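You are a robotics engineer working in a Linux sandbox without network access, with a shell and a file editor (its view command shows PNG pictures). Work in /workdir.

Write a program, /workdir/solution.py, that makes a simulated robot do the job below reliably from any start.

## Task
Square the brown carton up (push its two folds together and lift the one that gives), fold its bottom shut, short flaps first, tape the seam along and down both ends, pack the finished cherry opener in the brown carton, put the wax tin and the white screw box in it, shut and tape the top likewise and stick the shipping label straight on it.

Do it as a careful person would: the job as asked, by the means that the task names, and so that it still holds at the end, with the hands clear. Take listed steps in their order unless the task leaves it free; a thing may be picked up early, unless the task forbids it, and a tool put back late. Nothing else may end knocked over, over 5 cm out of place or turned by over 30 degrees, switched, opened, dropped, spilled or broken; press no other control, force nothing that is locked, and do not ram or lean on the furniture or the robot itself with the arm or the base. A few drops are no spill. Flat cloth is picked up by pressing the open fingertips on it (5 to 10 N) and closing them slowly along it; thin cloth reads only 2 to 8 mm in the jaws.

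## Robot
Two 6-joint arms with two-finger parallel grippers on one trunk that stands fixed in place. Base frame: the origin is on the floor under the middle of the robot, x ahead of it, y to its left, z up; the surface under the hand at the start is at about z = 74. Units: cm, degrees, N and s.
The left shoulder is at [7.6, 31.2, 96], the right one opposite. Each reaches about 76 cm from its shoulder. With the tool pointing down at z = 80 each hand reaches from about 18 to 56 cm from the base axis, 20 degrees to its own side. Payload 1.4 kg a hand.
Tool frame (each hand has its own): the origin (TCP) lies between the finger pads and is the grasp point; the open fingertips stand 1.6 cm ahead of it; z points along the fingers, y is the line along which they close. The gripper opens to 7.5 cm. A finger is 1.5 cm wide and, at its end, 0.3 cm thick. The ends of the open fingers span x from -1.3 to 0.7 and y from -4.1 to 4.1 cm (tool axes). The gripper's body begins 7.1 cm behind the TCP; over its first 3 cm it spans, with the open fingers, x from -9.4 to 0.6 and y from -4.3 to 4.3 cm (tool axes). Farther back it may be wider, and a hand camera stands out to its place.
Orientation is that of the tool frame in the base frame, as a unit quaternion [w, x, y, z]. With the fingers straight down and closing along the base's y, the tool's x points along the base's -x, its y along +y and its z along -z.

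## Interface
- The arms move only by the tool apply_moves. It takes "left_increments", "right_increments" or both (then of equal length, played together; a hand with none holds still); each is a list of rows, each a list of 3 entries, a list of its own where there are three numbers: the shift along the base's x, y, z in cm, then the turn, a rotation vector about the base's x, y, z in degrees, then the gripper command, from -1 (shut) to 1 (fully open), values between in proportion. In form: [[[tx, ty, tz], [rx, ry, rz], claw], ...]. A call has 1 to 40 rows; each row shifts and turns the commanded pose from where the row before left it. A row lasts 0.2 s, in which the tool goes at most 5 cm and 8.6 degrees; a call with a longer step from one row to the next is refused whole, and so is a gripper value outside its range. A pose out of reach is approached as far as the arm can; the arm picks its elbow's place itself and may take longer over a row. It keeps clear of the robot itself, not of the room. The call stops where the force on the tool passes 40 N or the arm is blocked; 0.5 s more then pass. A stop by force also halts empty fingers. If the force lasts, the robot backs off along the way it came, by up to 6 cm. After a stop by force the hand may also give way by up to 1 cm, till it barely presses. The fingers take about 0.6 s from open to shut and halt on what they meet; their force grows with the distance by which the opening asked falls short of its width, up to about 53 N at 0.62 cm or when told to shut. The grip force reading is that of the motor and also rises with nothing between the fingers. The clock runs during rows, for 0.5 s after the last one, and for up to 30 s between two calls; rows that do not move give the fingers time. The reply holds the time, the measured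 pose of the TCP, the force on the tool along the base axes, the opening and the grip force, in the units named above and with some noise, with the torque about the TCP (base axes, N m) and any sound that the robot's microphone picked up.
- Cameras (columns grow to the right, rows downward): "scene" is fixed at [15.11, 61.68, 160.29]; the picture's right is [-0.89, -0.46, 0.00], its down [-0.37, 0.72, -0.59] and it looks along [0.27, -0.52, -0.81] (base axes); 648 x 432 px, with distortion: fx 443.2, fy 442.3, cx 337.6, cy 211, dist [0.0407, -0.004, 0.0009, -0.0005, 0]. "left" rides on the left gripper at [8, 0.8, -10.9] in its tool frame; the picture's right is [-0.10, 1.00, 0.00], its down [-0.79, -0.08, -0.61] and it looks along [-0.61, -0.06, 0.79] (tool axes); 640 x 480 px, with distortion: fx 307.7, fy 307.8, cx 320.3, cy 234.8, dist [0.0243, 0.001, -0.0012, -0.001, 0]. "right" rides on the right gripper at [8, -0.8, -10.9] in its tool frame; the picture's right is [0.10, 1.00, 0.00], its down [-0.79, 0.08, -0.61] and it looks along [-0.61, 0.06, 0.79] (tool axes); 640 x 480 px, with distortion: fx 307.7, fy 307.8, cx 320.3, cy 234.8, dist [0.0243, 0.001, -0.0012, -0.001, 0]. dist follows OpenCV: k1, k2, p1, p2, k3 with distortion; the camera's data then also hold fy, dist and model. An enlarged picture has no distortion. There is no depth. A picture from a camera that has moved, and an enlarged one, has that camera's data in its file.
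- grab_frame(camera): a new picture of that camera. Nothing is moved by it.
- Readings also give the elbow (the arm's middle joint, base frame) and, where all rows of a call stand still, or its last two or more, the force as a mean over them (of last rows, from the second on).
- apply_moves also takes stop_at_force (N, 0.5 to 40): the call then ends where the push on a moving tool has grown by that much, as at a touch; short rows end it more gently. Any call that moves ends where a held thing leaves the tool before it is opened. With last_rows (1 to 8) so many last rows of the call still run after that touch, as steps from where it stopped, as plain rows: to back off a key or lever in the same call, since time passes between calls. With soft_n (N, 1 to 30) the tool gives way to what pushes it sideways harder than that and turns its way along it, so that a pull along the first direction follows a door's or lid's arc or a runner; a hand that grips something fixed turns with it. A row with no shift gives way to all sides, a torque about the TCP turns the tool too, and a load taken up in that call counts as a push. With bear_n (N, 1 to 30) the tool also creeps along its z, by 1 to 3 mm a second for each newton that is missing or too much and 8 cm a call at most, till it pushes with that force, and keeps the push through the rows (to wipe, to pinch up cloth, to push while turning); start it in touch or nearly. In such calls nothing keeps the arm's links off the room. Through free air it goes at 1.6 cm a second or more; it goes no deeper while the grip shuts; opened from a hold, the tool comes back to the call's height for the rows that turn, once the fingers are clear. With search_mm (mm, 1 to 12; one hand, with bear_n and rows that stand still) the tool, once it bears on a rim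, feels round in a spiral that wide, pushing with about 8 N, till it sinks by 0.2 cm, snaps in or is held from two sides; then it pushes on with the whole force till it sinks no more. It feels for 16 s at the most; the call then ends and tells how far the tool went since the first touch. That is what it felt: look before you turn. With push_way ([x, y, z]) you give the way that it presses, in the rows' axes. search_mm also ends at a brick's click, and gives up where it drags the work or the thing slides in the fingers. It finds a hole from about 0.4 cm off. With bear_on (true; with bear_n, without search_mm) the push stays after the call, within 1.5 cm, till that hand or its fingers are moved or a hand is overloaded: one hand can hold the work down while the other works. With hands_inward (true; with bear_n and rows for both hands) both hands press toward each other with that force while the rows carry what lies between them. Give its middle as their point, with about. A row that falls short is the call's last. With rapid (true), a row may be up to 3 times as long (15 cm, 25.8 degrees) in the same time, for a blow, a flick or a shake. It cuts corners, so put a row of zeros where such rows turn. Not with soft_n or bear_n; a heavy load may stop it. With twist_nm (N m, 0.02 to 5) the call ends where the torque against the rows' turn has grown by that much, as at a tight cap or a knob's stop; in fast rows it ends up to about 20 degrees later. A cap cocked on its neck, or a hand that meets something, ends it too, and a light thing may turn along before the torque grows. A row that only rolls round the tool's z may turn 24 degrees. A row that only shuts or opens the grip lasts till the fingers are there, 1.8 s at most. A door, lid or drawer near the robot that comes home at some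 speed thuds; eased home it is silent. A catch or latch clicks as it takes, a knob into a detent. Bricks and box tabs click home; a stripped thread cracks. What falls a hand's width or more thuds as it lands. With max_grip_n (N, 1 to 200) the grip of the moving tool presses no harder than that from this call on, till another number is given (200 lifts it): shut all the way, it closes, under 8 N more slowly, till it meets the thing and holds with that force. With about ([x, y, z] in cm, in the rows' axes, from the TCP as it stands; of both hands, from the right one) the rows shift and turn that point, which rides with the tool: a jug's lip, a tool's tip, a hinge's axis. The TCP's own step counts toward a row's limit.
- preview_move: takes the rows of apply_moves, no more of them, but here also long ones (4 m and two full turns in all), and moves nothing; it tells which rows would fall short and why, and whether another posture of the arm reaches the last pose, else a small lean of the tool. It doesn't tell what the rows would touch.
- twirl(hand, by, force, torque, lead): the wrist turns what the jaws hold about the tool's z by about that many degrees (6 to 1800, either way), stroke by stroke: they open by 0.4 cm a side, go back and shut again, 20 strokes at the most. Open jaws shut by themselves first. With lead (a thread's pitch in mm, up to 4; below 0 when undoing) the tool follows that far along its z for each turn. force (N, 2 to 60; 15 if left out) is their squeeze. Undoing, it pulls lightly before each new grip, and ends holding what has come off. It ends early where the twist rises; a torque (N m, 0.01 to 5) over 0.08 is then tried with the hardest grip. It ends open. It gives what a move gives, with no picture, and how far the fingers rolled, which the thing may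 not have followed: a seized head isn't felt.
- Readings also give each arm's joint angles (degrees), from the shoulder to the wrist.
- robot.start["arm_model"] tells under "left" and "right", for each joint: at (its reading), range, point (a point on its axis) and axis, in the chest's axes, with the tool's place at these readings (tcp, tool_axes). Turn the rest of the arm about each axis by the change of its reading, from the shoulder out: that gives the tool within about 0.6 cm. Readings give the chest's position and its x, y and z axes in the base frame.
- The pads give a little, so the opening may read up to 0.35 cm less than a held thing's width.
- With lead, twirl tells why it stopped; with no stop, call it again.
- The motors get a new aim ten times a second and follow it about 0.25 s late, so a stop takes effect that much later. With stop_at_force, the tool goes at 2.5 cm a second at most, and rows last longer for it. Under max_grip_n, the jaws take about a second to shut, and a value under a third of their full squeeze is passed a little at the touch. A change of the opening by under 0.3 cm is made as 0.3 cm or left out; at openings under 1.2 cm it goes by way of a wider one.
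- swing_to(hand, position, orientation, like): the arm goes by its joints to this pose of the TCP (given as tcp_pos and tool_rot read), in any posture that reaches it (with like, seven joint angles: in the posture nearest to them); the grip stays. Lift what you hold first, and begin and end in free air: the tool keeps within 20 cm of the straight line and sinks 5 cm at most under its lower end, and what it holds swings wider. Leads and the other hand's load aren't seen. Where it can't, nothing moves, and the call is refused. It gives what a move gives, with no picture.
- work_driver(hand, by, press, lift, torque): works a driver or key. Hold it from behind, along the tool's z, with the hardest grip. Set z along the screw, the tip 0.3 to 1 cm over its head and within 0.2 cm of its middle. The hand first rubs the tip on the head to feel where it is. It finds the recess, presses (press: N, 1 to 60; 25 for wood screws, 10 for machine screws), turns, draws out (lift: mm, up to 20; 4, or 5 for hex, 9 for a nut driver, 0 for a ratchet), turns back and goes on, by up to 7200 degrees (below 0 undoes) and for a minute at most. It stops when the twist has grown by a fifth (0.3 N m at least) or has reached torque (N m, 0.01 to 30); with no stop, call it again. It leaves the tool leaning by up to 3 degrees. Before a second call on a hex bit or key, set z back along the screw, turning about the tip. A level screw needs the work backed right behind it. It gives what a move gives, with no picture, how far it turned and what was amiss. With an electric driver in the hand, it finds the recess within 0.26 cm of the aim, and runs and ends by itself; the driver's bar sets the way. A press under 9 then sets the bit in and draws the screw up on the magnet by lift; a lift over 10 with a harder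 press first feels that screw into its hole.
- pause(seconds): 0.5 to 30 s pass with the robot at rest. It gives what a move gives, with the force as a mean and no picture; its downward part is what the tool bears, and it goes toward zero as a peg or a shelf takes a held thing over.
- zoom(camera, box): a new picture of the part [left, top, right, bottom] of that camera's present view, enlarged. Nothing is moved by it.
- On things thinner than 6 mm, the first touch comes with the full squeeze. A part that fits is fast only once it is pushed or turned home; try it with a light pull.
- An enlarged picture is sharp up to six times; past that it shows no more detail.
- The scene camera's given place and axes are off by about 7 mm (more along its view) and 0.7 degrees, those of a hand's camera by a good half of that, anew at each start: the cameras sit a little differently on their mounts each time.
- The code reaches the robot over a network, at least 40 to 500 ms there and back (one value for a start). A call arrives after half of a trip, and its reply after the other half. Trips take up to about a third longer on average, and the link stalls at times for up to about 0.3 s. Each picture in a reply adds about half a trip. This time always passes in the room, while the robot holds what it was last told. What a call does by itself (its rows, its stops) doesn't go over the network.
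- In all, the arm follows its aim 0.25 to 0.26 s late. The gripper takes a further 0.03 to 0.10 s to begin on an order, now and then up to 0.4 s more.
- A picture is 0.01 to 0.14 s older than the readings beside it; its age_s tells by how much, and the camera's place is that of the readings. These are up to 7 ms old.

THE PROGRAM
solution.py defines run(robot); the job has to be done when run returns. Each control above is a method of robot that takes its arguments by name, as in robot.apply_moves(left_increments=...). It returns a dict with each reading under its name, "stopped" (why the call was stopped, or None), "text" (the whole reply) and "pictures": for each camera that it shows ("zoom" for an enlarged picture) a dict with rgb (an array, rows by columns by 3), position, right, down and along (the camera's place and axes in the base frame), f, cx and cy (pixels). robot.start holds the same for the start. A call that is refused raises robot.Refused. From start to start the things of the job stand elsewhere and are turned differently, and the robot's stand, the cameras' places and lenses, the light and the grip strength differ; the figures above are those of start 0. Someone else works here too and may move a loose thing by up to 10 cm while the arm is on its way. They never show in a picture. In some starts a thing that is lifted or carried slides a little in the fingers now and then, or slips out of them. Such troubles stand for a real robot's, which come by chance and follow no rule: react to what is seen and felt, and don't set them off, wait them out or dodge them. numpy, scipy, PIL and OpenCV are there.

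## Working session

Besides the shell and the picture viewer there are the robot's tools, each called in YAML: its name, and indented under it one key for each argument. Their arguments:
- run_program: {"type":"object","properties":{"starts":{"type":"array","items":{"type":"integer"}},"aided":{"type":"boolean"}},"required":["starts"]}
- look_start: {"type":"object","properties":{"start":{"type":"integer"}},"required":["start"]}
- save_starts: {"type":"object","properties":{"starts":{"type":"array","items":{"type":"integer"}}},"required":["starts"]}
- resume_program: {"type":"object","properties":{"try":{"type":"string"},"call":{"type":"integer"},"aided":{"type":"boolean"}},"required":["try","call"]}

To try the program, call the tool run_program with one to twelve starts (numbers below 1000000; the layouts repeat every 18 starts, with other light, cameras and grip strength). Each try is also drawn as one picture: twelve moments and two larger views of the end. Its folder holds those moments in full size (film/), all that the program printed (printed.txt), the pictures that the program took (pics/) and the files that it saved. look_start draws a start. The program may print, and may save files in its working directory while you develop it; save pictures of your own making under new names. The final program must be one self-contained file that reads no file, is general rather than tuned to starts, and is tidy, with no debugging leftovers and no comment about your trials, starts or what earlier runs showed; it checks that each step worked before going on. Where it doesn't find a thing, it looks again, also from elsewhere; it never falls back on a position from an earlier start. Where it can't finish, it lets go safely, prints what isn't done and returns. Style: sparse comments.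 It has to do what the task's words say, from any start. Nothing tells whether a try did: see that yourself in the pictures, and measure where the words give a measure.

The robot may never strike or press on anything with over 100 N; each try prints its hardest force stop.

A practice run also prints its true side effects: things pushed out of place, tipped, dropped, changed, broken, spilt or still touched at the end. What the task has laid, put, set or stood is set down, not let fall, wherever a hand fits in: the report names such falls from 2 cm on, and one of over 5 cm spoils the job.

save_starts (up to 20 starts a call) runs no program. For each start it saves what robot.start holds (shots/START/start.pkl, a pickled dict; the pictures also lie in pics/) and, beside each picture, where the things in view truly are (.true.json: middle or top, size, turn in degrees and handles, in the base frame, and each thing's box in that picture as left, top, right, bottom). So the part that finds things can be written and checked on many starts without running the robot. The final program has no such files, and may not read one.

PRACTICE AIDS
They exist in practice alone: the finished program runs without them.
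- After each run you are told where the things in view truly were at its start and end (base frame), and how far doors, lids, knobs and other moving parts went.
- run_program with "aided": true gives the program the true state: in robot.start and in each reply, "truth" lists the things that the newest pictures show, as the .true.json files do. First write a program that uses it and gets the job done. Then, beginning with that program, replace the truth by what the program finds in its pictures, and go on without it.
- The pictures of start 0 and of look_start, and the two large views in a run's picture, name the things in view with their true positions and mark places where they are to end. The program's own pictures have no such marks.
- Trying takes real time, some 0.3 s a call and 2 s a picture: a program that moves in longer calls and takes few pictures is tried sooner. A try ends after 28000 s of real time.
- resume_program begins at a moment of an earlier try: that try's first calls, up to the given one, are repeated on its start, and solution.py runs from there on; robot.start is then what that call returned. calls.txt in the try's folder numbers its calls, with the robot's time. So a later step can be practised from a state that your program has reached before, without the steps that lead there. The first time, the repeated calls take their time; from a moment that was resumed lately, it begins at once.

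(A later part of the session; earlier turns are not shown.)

run_program:
  starts: [271,273,274,275,276,278,279,280,281,282,284,287]

```text
start 271: the program ran to its end; ended at 1640 s after 750 calls; force stops 0; side effects: none; picture: runs/114_start271/film.png
truly, at the start (base frame, cm): brown carton middle [29.4, 4.8, 74.2], turned -83.0 degrees; finished cherry opener middle [27.2, 32.7, 76.0], turned -180.0 degrees; brown carton inside top [24.0, 4.1, 82.6], turned -83.0 degrees; wax tin middle [47.8, 42.0, 75.1], turned -175.0 degrees; white screw box middle [49.1, 34.0, 75.0], turned 23.0 degrees; shipping label middle [54.3, -34.8, 81.5], turned -85.0 degrees; brown carton back wall middle [31.4, -11.6, 75.1], turned to 178.0 degrees (shut 90.0, open 0.0); brown carton back bottom flap middle [21.2, -12.8, 75.1], turned to 0.0 degrees (shut 90.0, open 0.0); brown carton left top flap middle [38.4, 12.7, 74.9], turned to 0.0 degrees (shut 90.0, open 0.0); brown carton front bottom flap middle [19.2, 3.6, 74.2], turned to 0.0 degrees (shut 90.0, open 0.0); brown carton back top flap middle [41.5, -10.4, 75.1], turned to 0.0 degrees (shut 90.0, open 0.0); brown carton left wall middle [28.6, 11.5, 74.9], turned to 2.0 degrees (shut 90.0, open 0.0); brown carton left bottom flap middle [18.8, 10.3, 74.9], turned to 0.0 degrees (shut 90.0, open 0.0); brown carton front top flap middle [39.6, 6.0, 74.2], turned to 0.0 degrees (shut 90.0, open 0.0); leaflet middle [56.4, 8.3, 87.3], turned -89.0 degrees; wax rag middle [43.5, 64.3, 90.1], its own corners [[32.7, 74.8, 90.1], [32.8, 54.1, 90.1], [53.7, 54.1, 90.1], [53.6, 74.9, 90.1]], 100% lying open
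truly, at the end (base frame, cm): brown carton middle [45.0, 6.2, 80.2], turned -91.0 degrees; shipping label middle [40.8, 6.2, 86.5], turned -3.0 degrees; brown carton left top flap middle [36.8, 17.1, 85.6], turned to 94.1 degrees (shut 90.0, open 0.0); brown carton left wall middle [36.7, 21.2, 80.2], turned to 88.3 degrees (shut 90.0, open 0.0); brown carton right top flap middle [36.3, -4.9, 85.6], turned to 94.7 degrees (shut 90.0, open 0.0); blue tape gun middle [32.8, -38.9, 76.9], turned 22.0 degrees; wax rag middle [43.5, 64.3, 90.1], its own corners [[32.7, 74.8, 90.1], [32.8, 54.1, 90.1], [53.7, 54.1, 90.1], [53.6, 74.9, 90.1]], 100% lying open; brown carton right wall middle [36.3, -9.1, 80.2], turned to 88.3 degrees (shut 90.0, open 0.0); brown carton back top flap middle [32.3, 5.9, 86.3], turned to 89.7 degrees (shut 90.0, open 0.0); brown carton front top flap middle [40.8, 6.2, 86.3], turned to 90.4 degrees (shut 90.0, open 0.0); glue bottle middle [66.8, 57.0, 98.7], turned -90.0 degrees; label feeder middle [56.9, -34.5, 77.7], turned -85.0 degrees
truly, parts that move: brown carton back wall turns from 90 (shut) to 0 (open) degrees: 178 at the start, 47.2 to 178 on the way, 91.7 at the end; brown carton back bottom flap turns from 90 (shut) to 0 (open) degrees: 0 at the start, 0 to 90.5 on the way, 90 at the end; brown carton left top flap turns from 90 (shut) to 0 (open) degrees: 0 at the start, 0 to 156.3 on the way, 94.1 at the end; brown carton front bottom flap turns from 90 (shut) to 0 (open) degrees: 0 at the start, 0 to 90.5 on the way, 90 at the end; brown carton back top flap turns from 90 (shut) to 0 (open) degrees: 0 at the start, -0.1 to 90 on the way, 89.7 at the end; brown carton left wall turns from 90 (shut) to 0 (open) degrees: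 2 at the start, 2 to 132.8 on the way, 88.3 at the end; brown carton left bottom flap turns from 90 (shut) to 0 (open) degrees: 0 at the start, 0 to 161.6 on the way, 89.7 at the end; brown carton front top flap turns from 90 (shut) to 0 (open) degrees: 0 at the start, -1.4 to 90.5 on the way, 90.4 at the end

start 273: the program ran to its end; ended at 1761 s after 722 calls; force stops 0; side effects: none; picture: runs/114_start273/film.png
truly, at the start (base frame, cm): brown carton middle [30.9, -8.0, 74.2], turned -78.0 degrees; finished cherry opener middle [32.4, 24.4, 76.0], turned -175.0 degrees; brown carton inside top [25.6, -9.1, 82.6], turned -78.0 degrees; wax tin middle [59.4, 26.0, 75.1], turned 79.0 degrees; white screw box middle [54.5, 17.3, 75.0], turned -101.0 degrees; shipping label middle [55.5, -46.0, 81.5], turned -56.0 degrees; wax rag middle [43.5, 54.3, 90.1], its own corners [[32.7, 64.8, 90.1], [32.8, 44.1, 90.1], [53.7, 44.1, 90.1], [53.6, 64.9, 90.1]], 100% lying open; brown carton back wall middle [34.2, -24.1, 75.1], turned to 178.0 degrees (shut 90.0, open 0.0); brown carton back bottom flap middle [24.2, -26.2, 75.1], turned to 0.0 degrees (shut 90.0, open 0.0); brown carton front bottom flap middle [20.9, -10.0, 74.2], turned to 0.0 degrees (shut 90.0, open 0.0); brown carton left wall middle [29.6, -1.3, 74.9], turned to 2.0 degrees (shut 90.0, open 0.0); brown carton back top flap middle [44.3, -22.0, 75.1], turned to 0.0 degrees (shut 90.0, open 0.0); brown carton left bottom flap middle [19.9, -3.3, 74.9], turned to 0.0 degrees (shut 90.0, open 0.0); brown carton front top flap middle [41.0, -5.9, 74.2], turned to 0.0 degrees (shut 90.0, open 0.0); brown carton left top flap middle [39.2, 0.7, 74.9], turned to 0.0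 degrees (shut 90.0, open 0.0); leaflet middle [61.2, -13.2, 87.3], turned -90.0 degrees
truly, at the end (base frame, cm): brown carton middle [50.0, -0.3, 80.2], turned -91.0 degrees; shipping label middle [45.8, -0.8, 86.5], turned 0.0 degrees; wax rag middle [43.5, 54.3, 90.1], its own corners [[32.7, 64.8, 90.1], [32.8, 44.1, 90.1], [53.7, 44.1, 90.1], [53.6, 64.9, 90.1]], 100% lying open; brown carton right top flap middle [41.3, -11.3, 85.6], turned to 94.5 degrees (shut 90.0, open 0.0); brown carton left top flap middle [41.8, 10.7, 85.5], turned to 95.0 degrees (shut 90.0, open 0.0); brown carton right wall middle [41.3, -15.5, 80.2], turned to 89.0 degrees (shut 90.0, open 0.0); glue bottle middle [66.8, 47.0, 98.7], turned -90.0 degrees; brown carton left wall middle [41.8, 14.9, 80.2], turned to 89.0 degrees (shut 90.0, open 0.0); brown carton back top flap middle [37.3, -0.3, 86.3], turned to 90.0 degrees (shut 90.0, open 0.0); blue tape gun middle [29.7, -44.8, 76.9], turned 10.0 degrees; ball-nose bit middle [63.8, 56.3, 94.1], turned 0.0 degrees; brown carton front top flap middle [45.8, -0.2, 86.3], turned to 90.5 degrees (shut 90.0, open 0.0); v-groove bit middle [63.8, 58.7, 93.9], turned 0.0 degrees; bit block middle [63.8, 57.5, 91.5], turned -90.0 degrees
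truly, parts that move: brown carton back wall turns from 90 (shut) to 0 (open) degrees: 178 at the start, 45.7 to 178 on the way, 91 at the end; brown carton back bottom flap turns from 90 (shut) to 0 (open) degrees: 0 at the start, 0 to 90.7 on the way, 90 at the end; brown carton front bottom flap turns from 90 (shut) to 0 (open) degrees: 0 at the start, 0 to 90.6 on the way, 90 at the end; brown carton left wall turns from 90 (shut) to 0 (open) degrees: 2 at the start, 2 to 134.3 on the way, 89 at the end; brown carton back top flap turns from 90 (shut) to 0 (open) degrees: 0 at the start, -0.3 to 90.3 on the way, 90 at the end; brown carton left bottom flap turns from 90 (shut) to 0 (open) degrees: 0 at the start, 0 to 159.9 on the way, 89.7 at the end; brown carton front top flap turns from 90 (shut) to 0 (open) degrees: 0 at the start, -2.6 to 90.6 on the way, 90.5 at the end; brown carton left top flap turns from 90 (shut) to 0 (open) degrees: 0 at the start, 0 to 156.3 on the way, 95 at the end

start 274: the program ran to its end; ended at 1710 s after 723 calls; force stops 0; side effects: none; picture: runs/114_start274/film.png
truly, at the start (base frame, cm): brown carton middle [34.5, -2.8, 74.2], turned -90.0 degrees; finished cherry opener middle [34.0, 24.0, 76.0], turned 180.0 degrees; brown carton inside top [29.0, -2.8, 82.6], turned -90.0 degrees; wax tin middle [63.1, 22.3, 75.1], turned -179.0 degrees; white screw box middle [62.8, 30.7, 75.0], turned -32.0 degrees; shipping label middle [59.5, -44.0, 81.5], turned -90.0 degrees; brown carton back wall middle [34.5, -19.2, 75.1], turned to 178.0 degrees (shut 90.0, open 0.0); brown carton back bottom flap middle [24.2, -19.2, 75.1], turned to 0.0 degrees (shut 90.0, open 0.0); brown carton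 front bottom flap middle [24.2, -2.8, 74.2], turned to 0.0 degrees (shut 90.0, open 0.0); brown carton back top flap middle [44.8, -19.2, 75.1], turned to 0.0 degrees (shut 90.0, open 0.0); brown carton left wall middle [34.5, 4.0, 74.9], turned to 2.0 degrees (shut 90.0, open 0.0); brown carton front top flap middle [44.8, -2.8, 74.2], turned to 0.0 degrees (shut 90.0, open 0.0); brown carton left bottom flap middle [24.6, 4.0, 74.9], turned to 0.0 degrees (shut 90.0, open 0.0); brown carton left top flap middle [44.4, 4.0, 74.9], turned to 0.0 degrees (shut 90.0, open 0.0); leaflet middle [67.9, -12.0, 87.3], turned -90.0 degrees; blue tape gun middle [35.4, -47.6, 76.9], turned 10.0 degrees
truly, at the end (base frame, cm): brown carton middle [50.4, 0.7, 80.2], turned -84.0 degrees; shipping label middle [46.2, 0.3, 86.5], turned 5.0 degrees; wax rag middle [48.5, 54.3, 90.1], its own corners [[37.7, 64.8, 90.1], [37.8, 44.1, 90.1], [58.7, 44.1, 90.1], [58.6, 64.9, 90.1]], 100% lying open; brown carton right top flap middle [43.1, -11.1, 85.3], turned to 98.1 degrees (shut 90.0, open 0.0); brown carton left top flap middle [40.9, 10.9, 85.3], turned to 97.7 degrees (shut 90.0, open 0.0); brown carton right wall middle [43.4, -15.2, 80.2], turned to 90.2 degrees (shut 90.0, open 0.0); brown carton left wall middle [40.5, 15.0, 80.2], turned to 90.2 degrees (shut 90.0, open 0.0); brown carton back top flap middle [37.8, -0.4, 86.3], turned to 90.2 degrees (shut 90.0, open 0.0); blue tape gun middle [36.2, -45.4, 76.9], turned -8.0 degrees; brown carton front top flap middle [46.2, 0.3, 86.3], turned to 90.7 degrees (shut 90.0, open 0.0)
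truly, parts that move: brown carton back wall turns from 90 (shut) to 0 (open) degrees: 178 at the start, 45.5 to 178 on the way, 89.8 at the end; brown carton back bottom flap turns from 90 (shut) to 0 (open) degrees: 0 at the start, 0 to 90.7 on the way, 90 at the end; brown carton front bottom flap turns from 90 (shut) to 0 (open) degrees: 0 at the start, 0 to 90.7 on the way, 90 at the end; brown carton back top flap turns from 90 (shut) to 0 (open) degrees: 0 at the start, -0.1 to 90.7 on the way, 90.2 at the end; brown carton left wall turns from 90 (shut) to 0 (open) degrees: 2 at the start, 2 to 134.5 on the way, 90.2 at the end; brown carton front top flap turns from 90 (shut) to 0 (open) degrees: 0 at the start, -1.3 to 90.8 on the way, 90.7 at the end; brown carton left bottom flap turns from 90 (shut) to 0 (open) degrees: 0 at the start, 0 to 161.4 on the way, 89.7 at the end; brown carton left top flap turns from 90 (shut) to 0 (open) degrees: 0 at the start, 0 to 162 on the way, 97.7 at the end

start 275: the program ran to its end; ended at 1060 s after 484 calls; force stops 0; side effects: none; picture: runs/114_start275/film.png
truly, at the start (base frame, cm): brown carton middle [47.1, 11.8, 74.2], turned -93.0 degrees; finished cherry opener middle [43.7, 41.6, 76.0], turned -179.0 degrees; brown carton inside top [41.6, 12.0, 82.6], turned -93.0 degrees; wax tin middle [68.8, 29.9, 75.1], turned 39.0 degrees; white screw box middle [76.6, 39.2, 75.0], turned -104.0 degrees; shipping label middle [76.1, -29.7, 81.5], turned -125.0 degrees; brown carton back bottom flap middle [36.0, -4.2, 75.1], turned to 0.0 degrees (shut 90.0, open 0.0); brown carton left bottom flap middle [37.5, 19.0, 74.9], turned to 0.0 degrees (shut 90.0, open 0.0); brown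 carton front bottom flap middle [36.8, 12.3, 74.2], turned to 0.0 degrees (shut 90.0, open 0.0); brown carton back wall middle [46.3, -4.7, 75.1], turned to 178.0 degrees (shut 90.0, open 0.0); brown carton left wall middle [47.4, 18.5, 74.9], turned to 2.0 degrees (shut 90.0, open 0.0); brown carton back top flap middle [56.5, -5.2, 75.1], turned to 0.0 degrees (shut 90.0, open 0.0); brown carton left top flap middle [57.3, 18.0, 74.9], turned to 0.0 degrees (shut 90.0, open 0.0); brown carton front top flap middle [57.3, 11.3, 74.2], turned to 0.0 degrees (shut 90.0, open 0.0); blue tape gun middle [45.4, -32.6, 76.9], turned 10.0 degrees
truly, at the end (base frame, cm): brown carton middle [30.1, -10.9, 89.3], turned -21.0 degrees; finished cherry opener middle [43.7, 41.6, 76.0], turned -179.0 degrees; wax tin middle [68.8, 29.9, 75.1], turned 39.0 degrees; white screw box middle [76.6, 39.2, 75.0], turned -104.0 degrees; shipping label middle [76.1, -29.7, 81.5], turned -125.0 degrees; brown carton left wall middle [32.5, -2.8, 104.5], turned to 90.0 degrees (shut 90.0, open 0.0); brown carton left top flap middle [23.1, 0.0, 104.5], turned to 0.1 degrees (shut 90.0, open 0.0); brown carton front top flap middle [20.3, -7.8, 89.3], turned to 1.3 degrees (shut 90.0, open 0.0); brown carton back top flap middle [25.2, 8.2, 89.4], turned to 0.2 degrees (shut 90.0, open 0.0); brown carton back bottom flap middle [39.5, -0.5, 89.4], turned to 90.5 degrees (shut 90.0, open 0.0); brown carton back wall middle [35.0, 5.2, 89.4], turned to 90.0 degrees (shut 90.0, open 0.0); blue tape gun middle [47.0, -33.4, 76.9], turned 10.0 degrees
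truly, parts that move: brown carton back bottom flap turns from 90 (shut) to 0 (open) degrees: 0 at the start, 0 to 90.7 on the way, 90.5 at the end; brown carton left bottom flap turns from 90 (shut) to 0 (open) degrees: 0 at the start, 0 to 163.2 on the way, 95.5 at the end; brown carton front bottom flap turns from 90 (shut) to 0 (open) degrees: 0 at the start, 0 to 90.7 on the way, 90.6 at the end; brown carton back wall turns from 90 (shut) to 0 (open) degrees: 178 at the start, 45 to 178 on the way, 90 at the end; brown carton left wall turns from 90 (shut) to 0 (open) degrees: 2 at the start, 2 to 135 on the way, 90 at the end; brown carton back top flap turns from 90 (shut) to 0 (open) degrees: 0 at the start, -0.1 to 9 on the way, 0.2 at the end; brown carton left top flap turns from 90 (shut) to 0 (open) degrees: 0 at the start, 0 to 0.1 on the way, 0.1 at the end; brown carton front top flap turns from 90 (shut) to 0 (open) degrees: 0 at the start, -1.6 to 1.9 on the way, 1.3 at the end
Stopped: the carton was not found. Not done: tape the bottom; turn the carton upright; pack the opener; put the tin in; put the screw box in; fold the top's short flaps; fold the top's long flaps; tape the top; stick the label on; put the tape gun back.

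start 276: the program ran to its end; ended at 1651 s after 732 calls; force stops 0; side effects: none; picture: runs/114_start276/film.png
truly, at the start (base frame, cm): brown carton middle [40.5, 1.7, 74.2], turned -81.0 degrees; finished cherry opener middle [37.4, 37.4, 76.0], turned 177.0 degrees; brown carton inside top [35.1, 0.9, 82.6], turned -81.0 degrees; wax tin middle [57.4, 32.2, 75.1], turned -9.0 degrees; white screw box middle [70.4, 26.8, 75.0], turned -30.0 degrees; shipping label middle [63.6, -37.0, 81.5], turned -98.0 degrees; brown carton front bottom flap middle [30.3, 0.2, 74.2], turned to 0.0 degrees (shut 90.0, open 0.0); brown carton back bottom flap middle [32.8, -16.1, 75.1], turned to 0.0 degrees (shut 90.0, open 0.0); brown carton left bottom flap middle [29.7, 6.9, 74.9], turned to 0.0 degrees (shut 90.0, open 0.0); brown carton back wall middle [42.9, -14.6, 75.1], turned to 178.0 degrees (shut 90.0, open 0.0); brown carton left wall middle [39.5, 8.4, 74.9], turned to 2.0 degrees (shut 90.0, open 0.0); wax rag middle [53.5, 64.3, 90.1], its own corners [[42.7, 74.8, 90.1], [42.8, 54.1, 90.1], [63.7, 54.1, 90.1], [63.6, 74.9, 90.1]], 100% lying open; brown carton front top flap middle [50.6, 3.2, 74.2], turned to 0.0 degrees (shut 90.0, open 0.0); brown carton back top flap middle [53.1, -13.1, 75.1], turned to 0.0 degrees (shut 90.0, open 0.0); brown carton left top flap middle [49.2, 9.8, 74.9], turned to 0.0 degrees (shut 90.0, open 0.0); blue tape gun middle [40.4, -37.6, 76.9], turned 10.0 degrees
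truly, at the end (base frame, cm): brown carton middle [51.3, 5.1, 80.2], turned -89.0 degrees; shipping label middle [47.1, 5.0, 86.5], turned -2.0 degrees; brown carton left top flap middle [42.7, 15.8, 85.4], turned to 96.9 degrees (shut 90.0, open 0.0); brown carton right top flap middle [43.0, -6.2, 85.4], turned to 96.4 degrees (shut 90.0, open 0.0); brown carton left wall middle [42.5, 20.0, 80.2], turned to 89.3 degrees (shut 90.0, open 0.0); blue tape gun middle [41.2, -38.0, 76.9], turned 9.0 degrees; brown carton right wall middle [43.1, -10.4, 80.2], turned to 89.3 degrees (shut 90.0, open 0.0); brown carton back top flap middle [38.6, 4.6, 86.3], turned to 90.2 degrees (shut 90.0, open 0.0); wax rag middle [53.5, 64.3, 90.1], its own corners [[42.7, 74.8, 90.1], [42.8, 54.1, 90.1], [63.7, 54.1, 90.1], [63.6, 74.9, 90.1]], 100% lying open
truly, parts that move: brown carton front bottom flap turns from 90 (shut) to 0 (open) degrees: 0 at the start, 0 to 90.7 on the way, 90 at the end; brown carton back bottom flap turns from 90 (shut) to 0 (open) degrees: 0 at the start, 0 to 90.6 on the way, 90 at the end; brown carton left bottom flap turns from 90 (shut) to 0 (open) degrees: 0 at the start, 0 to 162.3 on the way, 89.7 at the end; brown carton back wall turns from 90 (shut) to 0 (open) degrees: 178 at the start, 45.4 to 178 on the way, 90.7 at the end; brown carton left wall turns from 90 (shut) to 0 (open) degrees: 2 at the start, 2 to 134.6 on the way, 89.3 at the end; brown carton front top flap turns from 90 (shut) to 0 (open) degrees: 0 at the start, -2.4 to 90.7 on the way, 90.6 at the end; brown carton back top flap turns from 90 (shut) to 0 (open) degrees: 0 at the start, -0.4 to 90.6 on the way, 90.2 at the end; brown carton left top flap turns from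 90 (shut) to 0 (open) degrees: 0 at the start, 0 to 159.3 on the way, 96.9 at the end

start 278: the program ran to its end; ended at 1356 s after 548 calls; force stops 0; side effects: none; picture: runs/114_start278/film.png
truly, at the start (base frame, cm): brown carton middle [31.0, 2.0, 74.2], turned -86.0 degrees; finished cherry opener middle [29.5, 33.7, 76.0], turned 179.0 degrees; brown carton inside top [25.6, 1.6, 82.6], turned -86.0 degrees; wax tin middle [57.7, 39.3, 75.1], turned -120.0 degrees; white screw box middle [52.1, 27.1, 75.0], turned 43.0 degrees; shipping label middle [61.6, -34.7, 81.5], turned -93.0 degrees; brown carton front bottom flap middle [20.8, 1.2, 74.2], turned to 0.0 degrees (shut 90.0, open 0.0); brown carton back wall middle [32.3, -14.4, 75.1], turned to 178.0 degrees (shut 90.0, open 0.0); brown carton back bottom flap middle [22.1, -15.2, 75.1], turned to 0.0 degrees (shut 90.0, open 0.0); brown carton left wall middle [30.5, 8.8, 74.9], turned to 2.0 degrees (shut 90.0, open 0.0); brown carton left bottom flap middle [20.7, 8.0, 74.9], turned to 0.0 degrees (shut 90.0, open 0.0); brown carton front top flap middle [41.2, 2.8, 74.2], turned to 0.0 degrees (shut 90.0, open 0.0); brown carton back top flap middle [42.5, -13.6, 75.1], turned to 0.0 degrees (shut 90.0, open 0.0); brown carton left top flap middle [40.3, 9.5, 74.9], turned to 0.0 degrees (shut 90.0, open 0.0); leaflet middle [58.8, -2.3, 87.3], turned -85.0 degrees; blue tape gun middle [30.4, -37.6, 76.9], turned 10.0 degrees
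truly, at the end (base frame, cm): brown carton middle [44.5, 0.3, 80.2], turned -91.0 degrees; finished cherry opener middle [36.3, -0.6, 76.8], turned 89.0 degrees; wax tin middle [36.5, -7.8, 77.7], turned 61.0 degrees; white screw box middle [52.4, 27.2, 75.0], turned 42.0 degrees; brown carton right top flap middle [36.0, -14.9, 90.1], turned to -0.0 degrees (shut 90.0, open 0.0); brown carton left top flap middle [36.2, 15.5, 90.1], turned to -0.3 degrees (shut 90.0, open 0.0); brown carton right wall middle [35.9, -14.9, 80.2], turned to 88.8 degrees (shut 90.0, open 0.0); blue tape gun middle [33.3, -38.6, 76.9], turned 22.0 degrees; brown carton back top flap middle [27.8, 0.2, 90.5], turned to 1.1 degrees (shut 90.0, open 0.0); wax rag middle [43.5, 64.3, 90.1], its own corners [[32.7, 74.8, 90.1], [32.8, 54.1, 90.1], [53.7, 54.1, 90.1], [53.6, 74.9, 90.1]], 100% lying open; brown carton front top flap middle [44.5, 0.3, 90.5], turned to 0.1 degrees (shut 90.0, open 0.0); brown carton left wall middle [36.2, 15.4, 80.2], turned to 88.8 degrees (shut 90.0, open 0.0)
truly, parts that move: brown carton front bottom flap turns from 90 (shut) to 0 (open) degrees: 0 at the start, 0 to 90.6 on the way, 90.2 at the end; brown carton back wall turns from 90 (shut) to 0 (open) degrees: 178 at the start, 47.5 to 178 on the way, 91.2 at the end; brown carton back bottom flap turns from 90 (shut) to 0 (open) degrees: 0 at the start, 0 to 90.6 on the way, 90.2 at the end; brown carton left wall turns from 90 (shut) to 0 (open) degrees: 2 at the start, 2 to 132.5 on the way, 88.8 at the end; brown carton left bottom flap turns from 90 (shut) to 0 (open) degrees: 0 at the start, 0 to 162.8 on the way, 89.9 at the end; brown carton front top flap turns from 90 (shut) to 0 (open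) degrees: 0 at the start, -1.2 to 1.5 on the way, 0.1 at the end; brown carton back top flap turns from 90 (shut) to 0 (open) degrees: 0 at the start, -0.4 to 5.2 on the way, 1.1 at the end; brown carton left top flap turns from 90 (shut) to 0 (open) degrees: 0 at the start, -2.3 to 2.9 on the way, -0.3 at the end
Stopped: the box caught on the carton. Not done: put the screw box in; fold the top's short flaps; fold the top's long flaps; tape the top; stick the label on; put the tape gun back.

start 279: the program ran to its end; ended at 1724 s after 724 calls; force stops 0; side effects: none; picture: runs/114_start279/film.png
truly, at the start (base frame, cm): brown carton middle [39.5, 12.2, 74.2], turned -90.0 degrees; finished cherry opener middle [39.0, 39.0, 76.0], turned 180.0 degrees; brown carton inside top [34.0, 12.2, 82.6], turned -90.0 degrees; wax tin middle [60.0, 28.4, 75.1], turned 12.0 degrees; white screw box middle [68.7, 40.5, 75.0], turned -148.0 degrees; shipping label middle [64.5, -29.0, 81.5], turned -90.0 degrees; brown carton back bottom flap middle [29.2, -4.2, 75.1], turned to 0.0 degrees (shut 90.0, open 0.0); brown carton left bottom flap middle [29.6, 19.0, 74.9], turned to 0.0 degrees (shut 90.0, open 0.0); brown carton back wall middle [39.5, -4.2, 75.1], turned to 178.0 degrees (shut 90.0, open 0.0); brown carton left wall middle [39.5, 19.0, 74.9], turned to 2.0 degrees (shut 90.0, open 0.0); brown carton front bottom flap middle [29.2, 12.2, 74.2], turned to 0.0 degrees (shut 90.0, open 0.0); brown carton back top flap middle [49.8, -4.2, 75.1], turned to 0.0 degrees (shut 90.0, open 0.0); brown carton left top flap middle [49.4, 19.0, 74.9], turned to 0.0 degrees (shut 90.0, open 0.0); brown carton front top flap middle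 [49.8, 12.2, 74.2], turned to 0.0 degrees (shut 90.0, open 0.0); blue tape gun middle [40.4, -32.6, 76.9], turned 10.0 degrees
truly, at the end (base frame, cm): brown carton middle [50.5, 4.4, 80.2], turned -90.0 degrees; shipping label middle [46.3, 4.5, 86.5], turned -2.0 degrees; brown carton left top flap middle [42.1, 15.4, 85.5], turned to 95.1 degrees (shut 90.0, open 0.0); brown carton right top flap middle [42.0, -6.7, 85.7], turned to 92.8 degrees (shut 90.0, open 0.0); blue tape gun middle [40.7, -32.9, 76.9], turned 10.0 degrees; brown carton left wall middle [42.1, 19.5, 80.2], turned to 89.4 degrees (shut 90.0, open 0.0); brown carton right wall middle [42.1, -10.8, 80.2], turned to 89.4 degrees (shut 90.0, open 0.0); brown carton back top flap middle [37.9, 4.3, 86.3], turned to 90.1 degrees (shut 90.0, open 0.0); brown carton front top flap middle [46.3, 4.4, 86.3], turned to 90.5 degrees (shut 90.0, open 0.0)
truly, parts that move: brown carton back bottom flap turns from 90 (shut) to 0 (open) degrees: 0 at the start, 0 to 90.7 on the way, 90 at the end; brown carton left bottom flap turns from 90 (shut) to 0 (open) degrees: 0 at the start, 0 to 159.7 on the way, 89.7 at the end; brown carton back wall turns from 90 (shut) to 0 (open) degrees: 178 at the start, 46.9 to 178 on the way, 90.6 at the end; brown carton left wall turns from 90 (shut) to 0 (open) degrees: 2 at the start, 2 to 133.1 on the way, 89.4 at the end; brown carton front bottom flap turns from 90 (shut) to 0 (open) degrees: 0 at the start, 0 to 90.6 on the way, 90 at the end; brown carton back top flap turns from 90 (shut) to 0 (open) degrees: 0 at the start, 0 to 90.5 on the way, 90.1 at the end; brown carton left top flap turns from 90 (shut) to 0 (open) degrees: 0 at the start, 0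 to 158 on the way, 95.1 at the end; brown carton front top flap turns from 90 (shut) to 0 (open) degrees: 0 at the start, -1.5 to 90.6 on the way, 90.5 at the end

start 280: the program ran to its end; ended at 1584 s after 711 calls; force stops 0; side effects: none; picture: runs/114_start280/film.png
truly, at the start (base frame, cm): brown carton middle [35.7, -8.3, 74.2], turned -96.0 degrees; finished cherry opener middle [31.1, 21.9, 76.0], turned -179.0 degrees; brown carton inside top [30.3, -7.8, 82.6], turned -96.0 degrees; wax tin middle [50.5, 25.0, 75.1], turned 150.0 degrees; white screw box middle [62.9, 28.1, 75.0], turned 23.0 degrees; shipping label middle [65.0, -45.5, 81.5], turned -81.0 degrees; wax rag middle [48.5, 54.3, 90.1], its own corners [[37.7, 64.8, 90.1], [37.8, 44.1, 90.1], [58.7, 44.1, 90.1], [58.6, 64.9, 90.1]], 100% lying open; brown carton back wall middle [34.1, -24.7, 75.1], turned to 178.0 degrees (shut 90.0, open 0.0); brown carton back top flap middle [44.3, -25.7, 75.1], turned to 0.0 degrees (shut 90.0, open 0.0); brown carton back bottom flap middle [23.9, -23.7, 75.1], turned to 0.0 degrees (shut 90.0, open 0.0); brown carton front top flap middle [45.9, -9.3, 74.2], turned to 0.0 degrees (shut 90.0, open 0.0); brown carton front bottom flap middle [25.5, -7.3, 74.2], turned to 0.0 degrees (shut 90.0, open 0.0); brown carton left wall middle [36.3, -1.6, 74.9], turned to 2.0 degrees (shut 90.0, open 0.0); brown carton left top flap middle [46.2, -2.6, 74.9], turned to 0.0 degrees (shut 90.0, open 0.0); brown carton left bottom flap middle [26.5, -0.6, 74.9], turned to 0.0 degrees (shut 90.0, open 0.0); leaflet middle [64.5, -11.6, 87.3], turned -97.0 degrees
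truly, at the end (base frame, cm): brown carton middle [50.4, -0.2, 80.2], turned -88.0 degrees; shipping label middle [46.3, -0.4, 86.5], turned 2.0 degrees; wax rag middle [48.5, 54.3, 90.1], its own corners [[37.7, 64.8, 90.1], [37.8, 44.1, 90.1], [58.7, 44.1, 90.1], [58.6, 64.9, 90.1]], 100% lying open; brown carton right top flap middle [42.4, -11.8, 85.5], turned to 95.9 degrees (shut 90.0, open 0.0); brown carton left top flap middle [41.6, 10.2, 85.6], turned to 94.0 degrees (shut 90.0, open 0.0); brown carton right wall middle [42.6, -15.9, 80.2], turned to 88.6 degrees (shut 90.0, open 0.0); brown carton left wall middle [41.3, 14.4, 80.2], turned to 88.6 degrees (shut 90.0, open 0.0); glue bottle middle [71.8, 47.0, 98.7], turned -90.0 degrees; brown carton back top flap middle [37.8, -1.1, 86.3], turned to 90.2 degrees (shut 90.0, open 0.0); blue tape gun middle [36.7, -47.2, 76.9], turned 9.0 degrees; brown carton front top flap middle [46.2, -0.4, 86.3], turned to 90.4 degrees (shut 90.0, open 0.0)
truly, parts that move: brown carton back wall turns from 90 (shut) to 0 (open) degrees: 178 at the start, 45 to 178 on the way, 91.4 at the end; brown carton back top flap turns from 90 (shut) to 0 (open) degrees: 0 at the start, -0.7 to 90.5 on the way, 90.2 at the end; brown carton back bottom flap turns from 90 (shut) to 0 (open) degrees: 0 at the start, 0 to 90.5 on the way, 90 at the end; brown carton front top flap turns from 90 (shut) to 0 (open) degrees: 0 at the start, -2.8 to 90.5 on the way, 90.4 at the end; brown carton front bottom flap turns from 90 (shut) to 0 (open) degrees: 0 at the start, 0 to 90.5 on the way, 90 at the end; brown carton left wall turns from 90 (shut) to 0 (open) degrees: 2 at the start, 2 to 135 on the way, 88.6 at the end; brown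 carton left top flap turns from 90 (shut) to 0 (open) degrees: 0 at the start, 0 to 156.1 on the way, 94 at the end; brown carton left bottom flap turns from 90 (shut) to 0 (open) degrees: 0 at the start, 0 to 159.4 on the way, 89.7 at the end

start 281: the program ran to its end; ended at 1541 s after 709 calls; force stops 0; side effects: none; picture: runs/114_start281/film.png
truly, at the start (base frame, cm): brown carton middle [38.0, 2.8, 74.2], turned -77.0 degrees; finished cherry opener middle [45.6, 29.6, 76.0], turned 179.0 degrees; brown carton inside top [32.7, 1.6, 82.6], turned -77.0 degrees; wax tin middle [67.1, 32.2, 75.1], turned 132.0 degrees; white screw box middle [65.5, 16.7, 75.0], turned -1.0 degrees; shipping label middle [76.8, -39.0, 81.5], turned -85.0 degrees; brown carton back bottom flap middle [31.7, -15.5, 75.1], turned to 0.0 degrees (shut 90.0, open 0.0); brown carton back wall middle [41.7, -13.2, 75.1], turned to 178.0 degrees (shut 90.0, open 0.0); brown carton front bottom flap middle [28.0, 0.5, 74.2], turned to 0.0 degrees (shut 90.0, open 0.0); brown carton left wall middle [36.5, 9.4, 74.9], turned to 2.0 degrees (shut 90.0, open 0.0); brown carton left top flap middle [46.1, 11.6, 74.9], turned to 0.0 degrees (shut 90.0, open 0.0); brown carton left bottom flap middle [26.9, 7.2, 74.9], turned to 0.0 degrees (shut 90.0, open 0.0); brown carton back top flap middle [51.7, -11.0, 75.1], turned to 0.0 degrees (shut 90.0, open 0.0); brown carton front top flap middle [48.0, 5.1, 74.2], turned to 0.0 degrees (shut 90.0, open 0.0); blue tape gun middle [45.4, -42.6, 76.9], turned 10.0 degrees; leaflet middle [76.2, -9.3, 87.3], turned -90.0 degrees
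truly, at the end (base frame, cm): brown carton middle [49.1, 4.6, 80.2], turned -89.0 degrees; shipping label middle [44.6, 4.4, 86.5], turned 1.0 degrees; brown carton left top flap middle [40.3, 15.7, 85.6], turned to 94.2 degrees (shut 90.0, open 0.0); brown carton left wall middle [40.3, 19.9, 80.2], turned to 91.9 degrees (shut 90.0, open 0.0); brown carton right top flap middle [41.0, -6.3, 85.5], turned to 95.0 degrees (shut 90.0, open 0.0); brown carton right wall middle [41.0, -10.5, 80.2], turned to 91.9 degrees (shut 90.0, open 0.0); brown carton back top flap middle [36.4, 4.9, 86.3], turned to 90.1 degrees (shut 90.0, open 0.0); blue tape gun middle [44.5, -41.7, 76.9], turned 9.0 degrees; brown carton front top flap middle [44.9, 4.5, 86.3], turned to 90.4 degrees (shut 90.0, open 0.0); wax rag middle [58.5, 59.3, 90.1], its own corners [[47.7, 69.8, 90.1], [47.8, 49.1, 90.1], [68.7, 49.1, 90.1], [68.6, 69.9, 90.1]], 100% lying open
truly, parts that move: brown carton back bottom flap turns from 90 (shut) to 0 (open) degrees: 0 at the start, 0 to 90.6 on the way, 90 at the end; brown carton back wall turns from 90 (shut) to 0 (open) degrees: 178 at the start, 45.9 to 178 on the way, 88.1 at the end; brown carton front bottom flap turns from 90 (shut) to 0 (open) degrees: 0 at the start, 0 to 90.5 on the way, 90 at the end; brown carton left wall turns from 90 (shut) to 0 (open) degrees: 2 at the start, 2 to 134.1 on the way, 91.9 at the end; brown carton left top flap turns from 90 (shut) to 0 (open) degrees: 0 at the start, -0.1 to 156.8 on the way, 94.2 at the end; brown carton left bottom flap turns from 90 (shut) to 0 (open) degrees: 0 at the start, 0 to 158.9 on the way, 89.7 at the end; brown carton back top flap turns from 90 (shut) to 0 (open) degrees: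 0 at the start, -0.2 to 90.4 on the way, 90.1 at the end; brown carton front top flap turns from 90 (shut) to 0 (open) degrees: 0 at the start, -1.1 to 90.5 on the way, 90.4 at the end

start 282: the program ran to its end; ended at 1560 s after 696 calls; force stops 0; side effects: none; picture: runs/114_start282/film.png
truly, at the start (base frame, cm): brown carton middle [34.5, 7.2, 74.2], turned -90.0 degrees; finished cherry opener middle [34.0, 34.0, 76.0], turned 180.0 degrees; brown carton inside top [29.0, 7.2, 82.6], turned -90.0 degrees; wax tin middle [61.3, 23.8, 75.1], turned 100.0 degrees; white screw box middle [62.1, 38.3, 75.0], turned -37.0 degrees; shipping label middle [59.5, -34.0, 81.5], turned -90.0 degrees; brown carton back bottom flap middle [24.2, -9.2, 75.1], turned to 0.0 degrees (shut 90.0, open 0.0); brown carton back wall middle [34.5, -9.2, 75.1], turned to 178.0 degrees (shut 90.0, open 0.0); brown carton left wall middle [34.5, 14.0, 74.9], turned to 2.0 degrees (shut 90.0, open 0.0); brown carton front bottom flap middle [24.2, 7.2, 74.2], turned to 0.0 degrees (shut 90.0, open 0.0); brown carton left bottom flap middle [24.6, 14.0, 74.9], turned to 0.0 degrees (shut 90.0, open 0.0); brown carton left top flap middle [44.4, 14.0, 74.9], turned to 0.0 degrees (shut 90.0, open 0.0); brown carton back top flap middle [44.8, -9.2, 75.1], turned to 0.0 degrees (shut 90.0, open 0.0); brown carton front top flap middle [44.8, 7.2, 74.2], turned to 0.0 degrees (shut 90.0, open 0.0); blue tape gun middle [35.4, -37.6, 76.9], turned 10.0 degrees; leaflet middle [67.9, -2.0, 87.3], turned -90.0 degrees
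truly, at the end (base frame, cm): brown carton middle [50.4, 4.6, 80.2], turned -90.0 degrees; shipping label middle [46.2, 4.8, 86.5], turned 0.0 degrees; brown carton left top flap middle [42.1, 15.5, 85.5], turned to 96.1 degrees (shut 90.0, open 0.0); brown carton right top flap middle [41.9, -6.6, 85.6], turned to 94.3 degrees (shut 90.0, open 0.0); brown carton left wall middle [42.0, 19.6, 80.2], turned to 89.0 degrees (shut 90.0, open 0.0); blue tape gun middle [36.0, -37.6, 76.9], turned 8.0 degrees; brown carton right wall middle [41.9, -10.7, 80.2], turned to 89.0 degrees (shut 90.0, open 0.0); wax rag middle [48.5, 64.3, 90.1], its own corners [[37.7, 74.8, 90.1], [37.8, 54.1, 90.1], [58.7, 54.1, 90.1], [58.6, 74.9, 90.1]], 100% lying open; brown carton back top flap middle [37.7, 4.3, 86.3], turned to 90.1 degrees (shut 90.0, open 0.0); brown carton front top flap middle [46.2, 4.6, 86.3], turned to 90.5 degrees (shut 90.0, open 0.0)
truly, parts that move: brown carton back bottom flap turns from 90 (shut) to 0 (open) degrees: 0 at the start, 0 to 90.6 on the way, 90 at the end; brown carton back wall turns from 90 (shut) to 0 (open) degrees: 178 at the start, 45.4 to 178 on the way, 91 at the end; brown carton left wall turns from 90 (shut) to 0 (open) degrees: 2 at the start, 2 to 134.6 on the way, 89 at the end; brown carton front bottom flap turns from 90 (shut) to 0 (open) degrees: 0 at the start, 0 to 90.6 on the way, 90 at the end; brown carton left bottom flap turns from 90 (shut) to 0 (open) degrees: 0 at the start, 0 to 160.9 on the way, 89.7 at the end; brown carton left top flap turns from 90 (shut) to 0 (open) degrees: 0 at the start, 0 to 159.4 on the way, 96.1 at the end; brown carton back top flap turns from 90 (shut) to 0 (open) degrees: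 0 at the start, -0.1 to 90.4 on the way, 90.1 at the end; brown carton front top flap turns from 90 (shut) to 0 (open) degrees: 0 at the start, -1.7 to 90.6 on the way, 90.5 at the end

start 284: the program ran to its end; ended at 220 s after 128 calls; force stops 0; side effects: none; picture: runs/114_start284/film.png
truly, at the start (base frame, cm): brown carton middle [35.8, 0.5, 74.2], turned -96.0 degrees; finished cherry opener middle [40.0, 30.8, 76.0], turned 174.0 degrees; brown carton inside top [30.3, 1.1, 82.6], turned -96.0 degrees; wax tin middle [60.0, 28.8, 75.1], turned -141.0 degrees; white screw box middle [63.5, 18.6, 75.0], turned 111.0 degrees; shipping label middle [63.3, -39.1, 81.5], turned -77.0 degrees; brown carton back wall middle [34.0, -15.9, 75.1], turned to 178.0 degrees (shut 90.0, open 0.0); brown carton back bottom flap middle [23.8, -14.8, 75.1], turned to 0.0 degrees (shut 90.0, open 0.0); brown carton back top flap middle [44.1, -17.0, 75.1], turned to 0.0 degrees (shut 90.0, open 0.0); brown carton front bottom flap middle [25.6, 1.6, 74.2], turned to 0.0 degrees (shut 90.0, open 0.0); brown carton left bottom flap middle [26.7, 8.3, 74.9], turned to 0.0 degrees (shut 90.0, open 0.0); brown carton left wall middle [36.5, 7.2, 74.9], turned to 2.0 degrees (shut 90.0, open 0.0); brown carton front top flap middle [46.0, -0.6, 74.2], turned to 0.0 degrees (shut 90.0, open 0.0); brown carton left top flap middle [46.3, 6.1, 74.9], turned to 0.0 degrees (shut 90.0, open 0.0); blue tape gun middle [40.4, -42.6, 76.9], turned 10.0 degrees; leaflet middle [70.1, -8.3, 87.3], turned -90.0 degrees
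truly, at the end (base frame, cm): brown carton middle [39.5, 3.5, 74.2], turned -124.0 degrees; finished cherry opener middle [40.0, 31.0, 76.0], turned 173.0 degrees; brown carton inside top [34.9, 6.5, 82.6], turned -124.0 degrees; wax tin middle [60.0, 28.8, 75.1], turned -141.0 degrees; white screw box middle [63.5, 18.6, 75.0], turned 111.0 degrees; shipping label middle [63.3, -39.1, 81.5], turned -77.0 degrees; wax rag middle [53.5, 59.3, 90.1], its own corners [[42.7, 69.8, 90.1], [42.8, 49.1, 90.1], [63.7, 49.1, 90.1], [63.6, 69.9, 90.1]], 100% lying open; blue tape gun middle [40.4, -42.6, 76.9], turned 10.0 degrees; brown carton back top flap middle [38.9, -15.9, 75.1], turned to 0.4 degrees (shut 90.0, open 0.0)
truly, parts that move: brown carton back wall turns from 90 (shut) to 0 (open) degrees: 178 at the start, 177.9 to 178 on the way, 178 at the end; brown carton back bottom flap turns from 90 (shut) to 0 (open) degrees: 0 at the start, 0 to 0.4 on the way, 0.3 at the end; brown carton back top flap turns from 90 (shut) to 0 (open) degrees: 0 at the start, 0 to 0.5 on the way, 0.4 at the end; brown carton front bottom flap turns from 90 (shut) to 0 (open) degrees: 0 at the start, 0 to 0.7 on the way, 0.3 at the end; brown carton left bottom flap turns from 90 (shut) to 0 (open) degrees: 0 at the start, -0.8 to 0 on the way, -0.5 at the end; brown carton left wall turns from 90 (shut) to 0 (open) degrees: 2 at the start, 2 to 2.1 on the way, 2 at the end; brown carton front top flap turns from 90 (shut) to 0 (open) degrees: 0 at the start, 0 to 0.5 on the way, 0.5 at the end; brown carton left top flap turns from 90 (shut) to 0 (open) degrees: 0 at the start, -0.2 to 0.1 on the way, -0.2 at the end
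Stopped: the left hand cannot reach its goal. Not done: square the carton up; turn its bottom up; fold the bottom's short flaps; fold the bottom's long flaps; tape the bottom; turn the carton upright; pack the opener; put the tin in; put the screw box in; fold the top's short flaps; fold the top's long flaps; tape the top; stick the label on; put the tape gun back.

start 287: the program ran to its end; ended at 1472 s after 691 calls; force stops 0; side effects: none; picture: runs/114_start287/film.png
truly, at the start (base frame, cm): brown carton middle [39.5, 2.2, 74.2], turned -90.0 degrees; finished cherry opener middle [39.0, 29.0, 76.0], turned 180.0 degrees; brown carton inside top [34.0, 2.2, 82.6], turned -90.0 degrees; wax tin middle [58.8, 35.8, 75.1], turned -170.0 degrees; white screw box middle [69.3, 25.4, 75.0], turned 140.0 degrees; shipping label middle [64.5, -39.0, 81.5], turned -90.0 degrees; brown carton back bottom flap middle [29.2, -14.2, 75.1], turned to 0.0 degrees (shut 90.0, open 0.0); brown carton front bottom flap middle [29.2, 2.2, 74.2], turned to 0.0 degrees (shut 90.0, open 0.0); brown carton left bottom flap middle [29.6, 9.0, 74.9], turned to 0.0 degrees (shut 90.0, open 0.0); brown carton left wall middle [39.5, 9.0, 74.9], turned to 2.0 degrees (shut 90.0, open 0.0); brown carton back wall middle [39.5, -14.2, 75.1], turned to 178.0 degrees (shut 90.0, open 0.0); brown carton left top flap middle [49.4, 9.0, 74.9], turned to 0.0 degrees (shut 90.0, open 0.0); brown carton back top flap middle [49.8, -14.2, 75.1], turned to 0.0 degrees (shut 90.0, open 0.0); brown carton front top flap middle [49.8, 2.2, 74.2], turned to 0.0 degrees (shut 90.0, open 0.0); wax rag middle [53.5, 59.3, 90.1], its own corners [[42.7, 69.8, 90.1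], [42.8, 49.1, 90.1], [63.7, 49.1, 90.1], [63.6, 69.9, 90.1]], 100% lying open; blue tape gun middle [40.4, -42.6, 76.9], turned 10.0 degrees
truly, at the end (base frame, cm): brown carton middle [49.5, 4.0, 80.2], turned -89.0 degrees; shipping label middle [45.4, 4.1, 86.5], turned 0.0 degrees; brown carton left top flap middle [40.7, 14.9, 85.5], turned to 95.7 degrees (shut 90.0, open 0.0); brown carton right top flap middle [41.3, -7.2, 85.2], turned to 99.5 degrees (shut 90.0, open 0.0); brown carton left wall middle [40.7, 19.1, 80.2], turned to 90.7 degrees (shut 90.0, open 0.0); brown carton right wall middle [41.4, -11.3, 80.2], turned to 90.7 degrees (shut 90.0, open 0.0); wax rag middle [53.5, 59.3, 90.1], its own corners [[42.7, 69.8, 90.1], [42.8, 49.1, 90.1], [63.7, 49.1, 90.1], [63.6, 69.9, 90.1]], 100% lying open; blue tape gun middle [39.8, -41.9, 76.9], turned 10.0 degrees; brown carton back top flap middle [36.8, 3.9, 86.3], turned to 90.3 degrees (shut 90.0, open 0.0)
truly, parts that move: brown carton back bottom flap turns from 90 (shut) to 0 (open) degrees: 0 at the start, 0 to 90.6 on the way, 90 at the end; brown carton front bottom flap turns from 90 (shut) to 0 (open) degrees: 0 at the start, 0 to 90.7 on the way, 90 at the end; brown carton left bottom flap turns from 90 (shut) to 0 (open) degrees: 0 at the start, 0 to 160.3 on the way, 89.7 at the end; brown carton left wall turns from 90 (shut) to 0 (open) degrees: 2 at the start, 2 to 134.9 on the way, 90.7 at the end; brown carton back wall turns from 90 (shut) to 0 (open) degrees: 178 at the start, 45.1 to 178 on the way, 89.3 at the end; brown carton left top flap turns from 90 (shut) to 0 (open) degrees: 0 at the start, 0 to 159.1 on the way, 95.7 at the end; brown carton back top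 flap turns from 90 (shut) to 0 (open) degrees: 0 at the start, -0.1 to 90.6 on the way, 90.3 at the end; brown carton front top flap turns from 90 (shut) to 0 (open) degrees: 0 at the start, -1.7 to 90.8 on the way, 90.7 at the end
```

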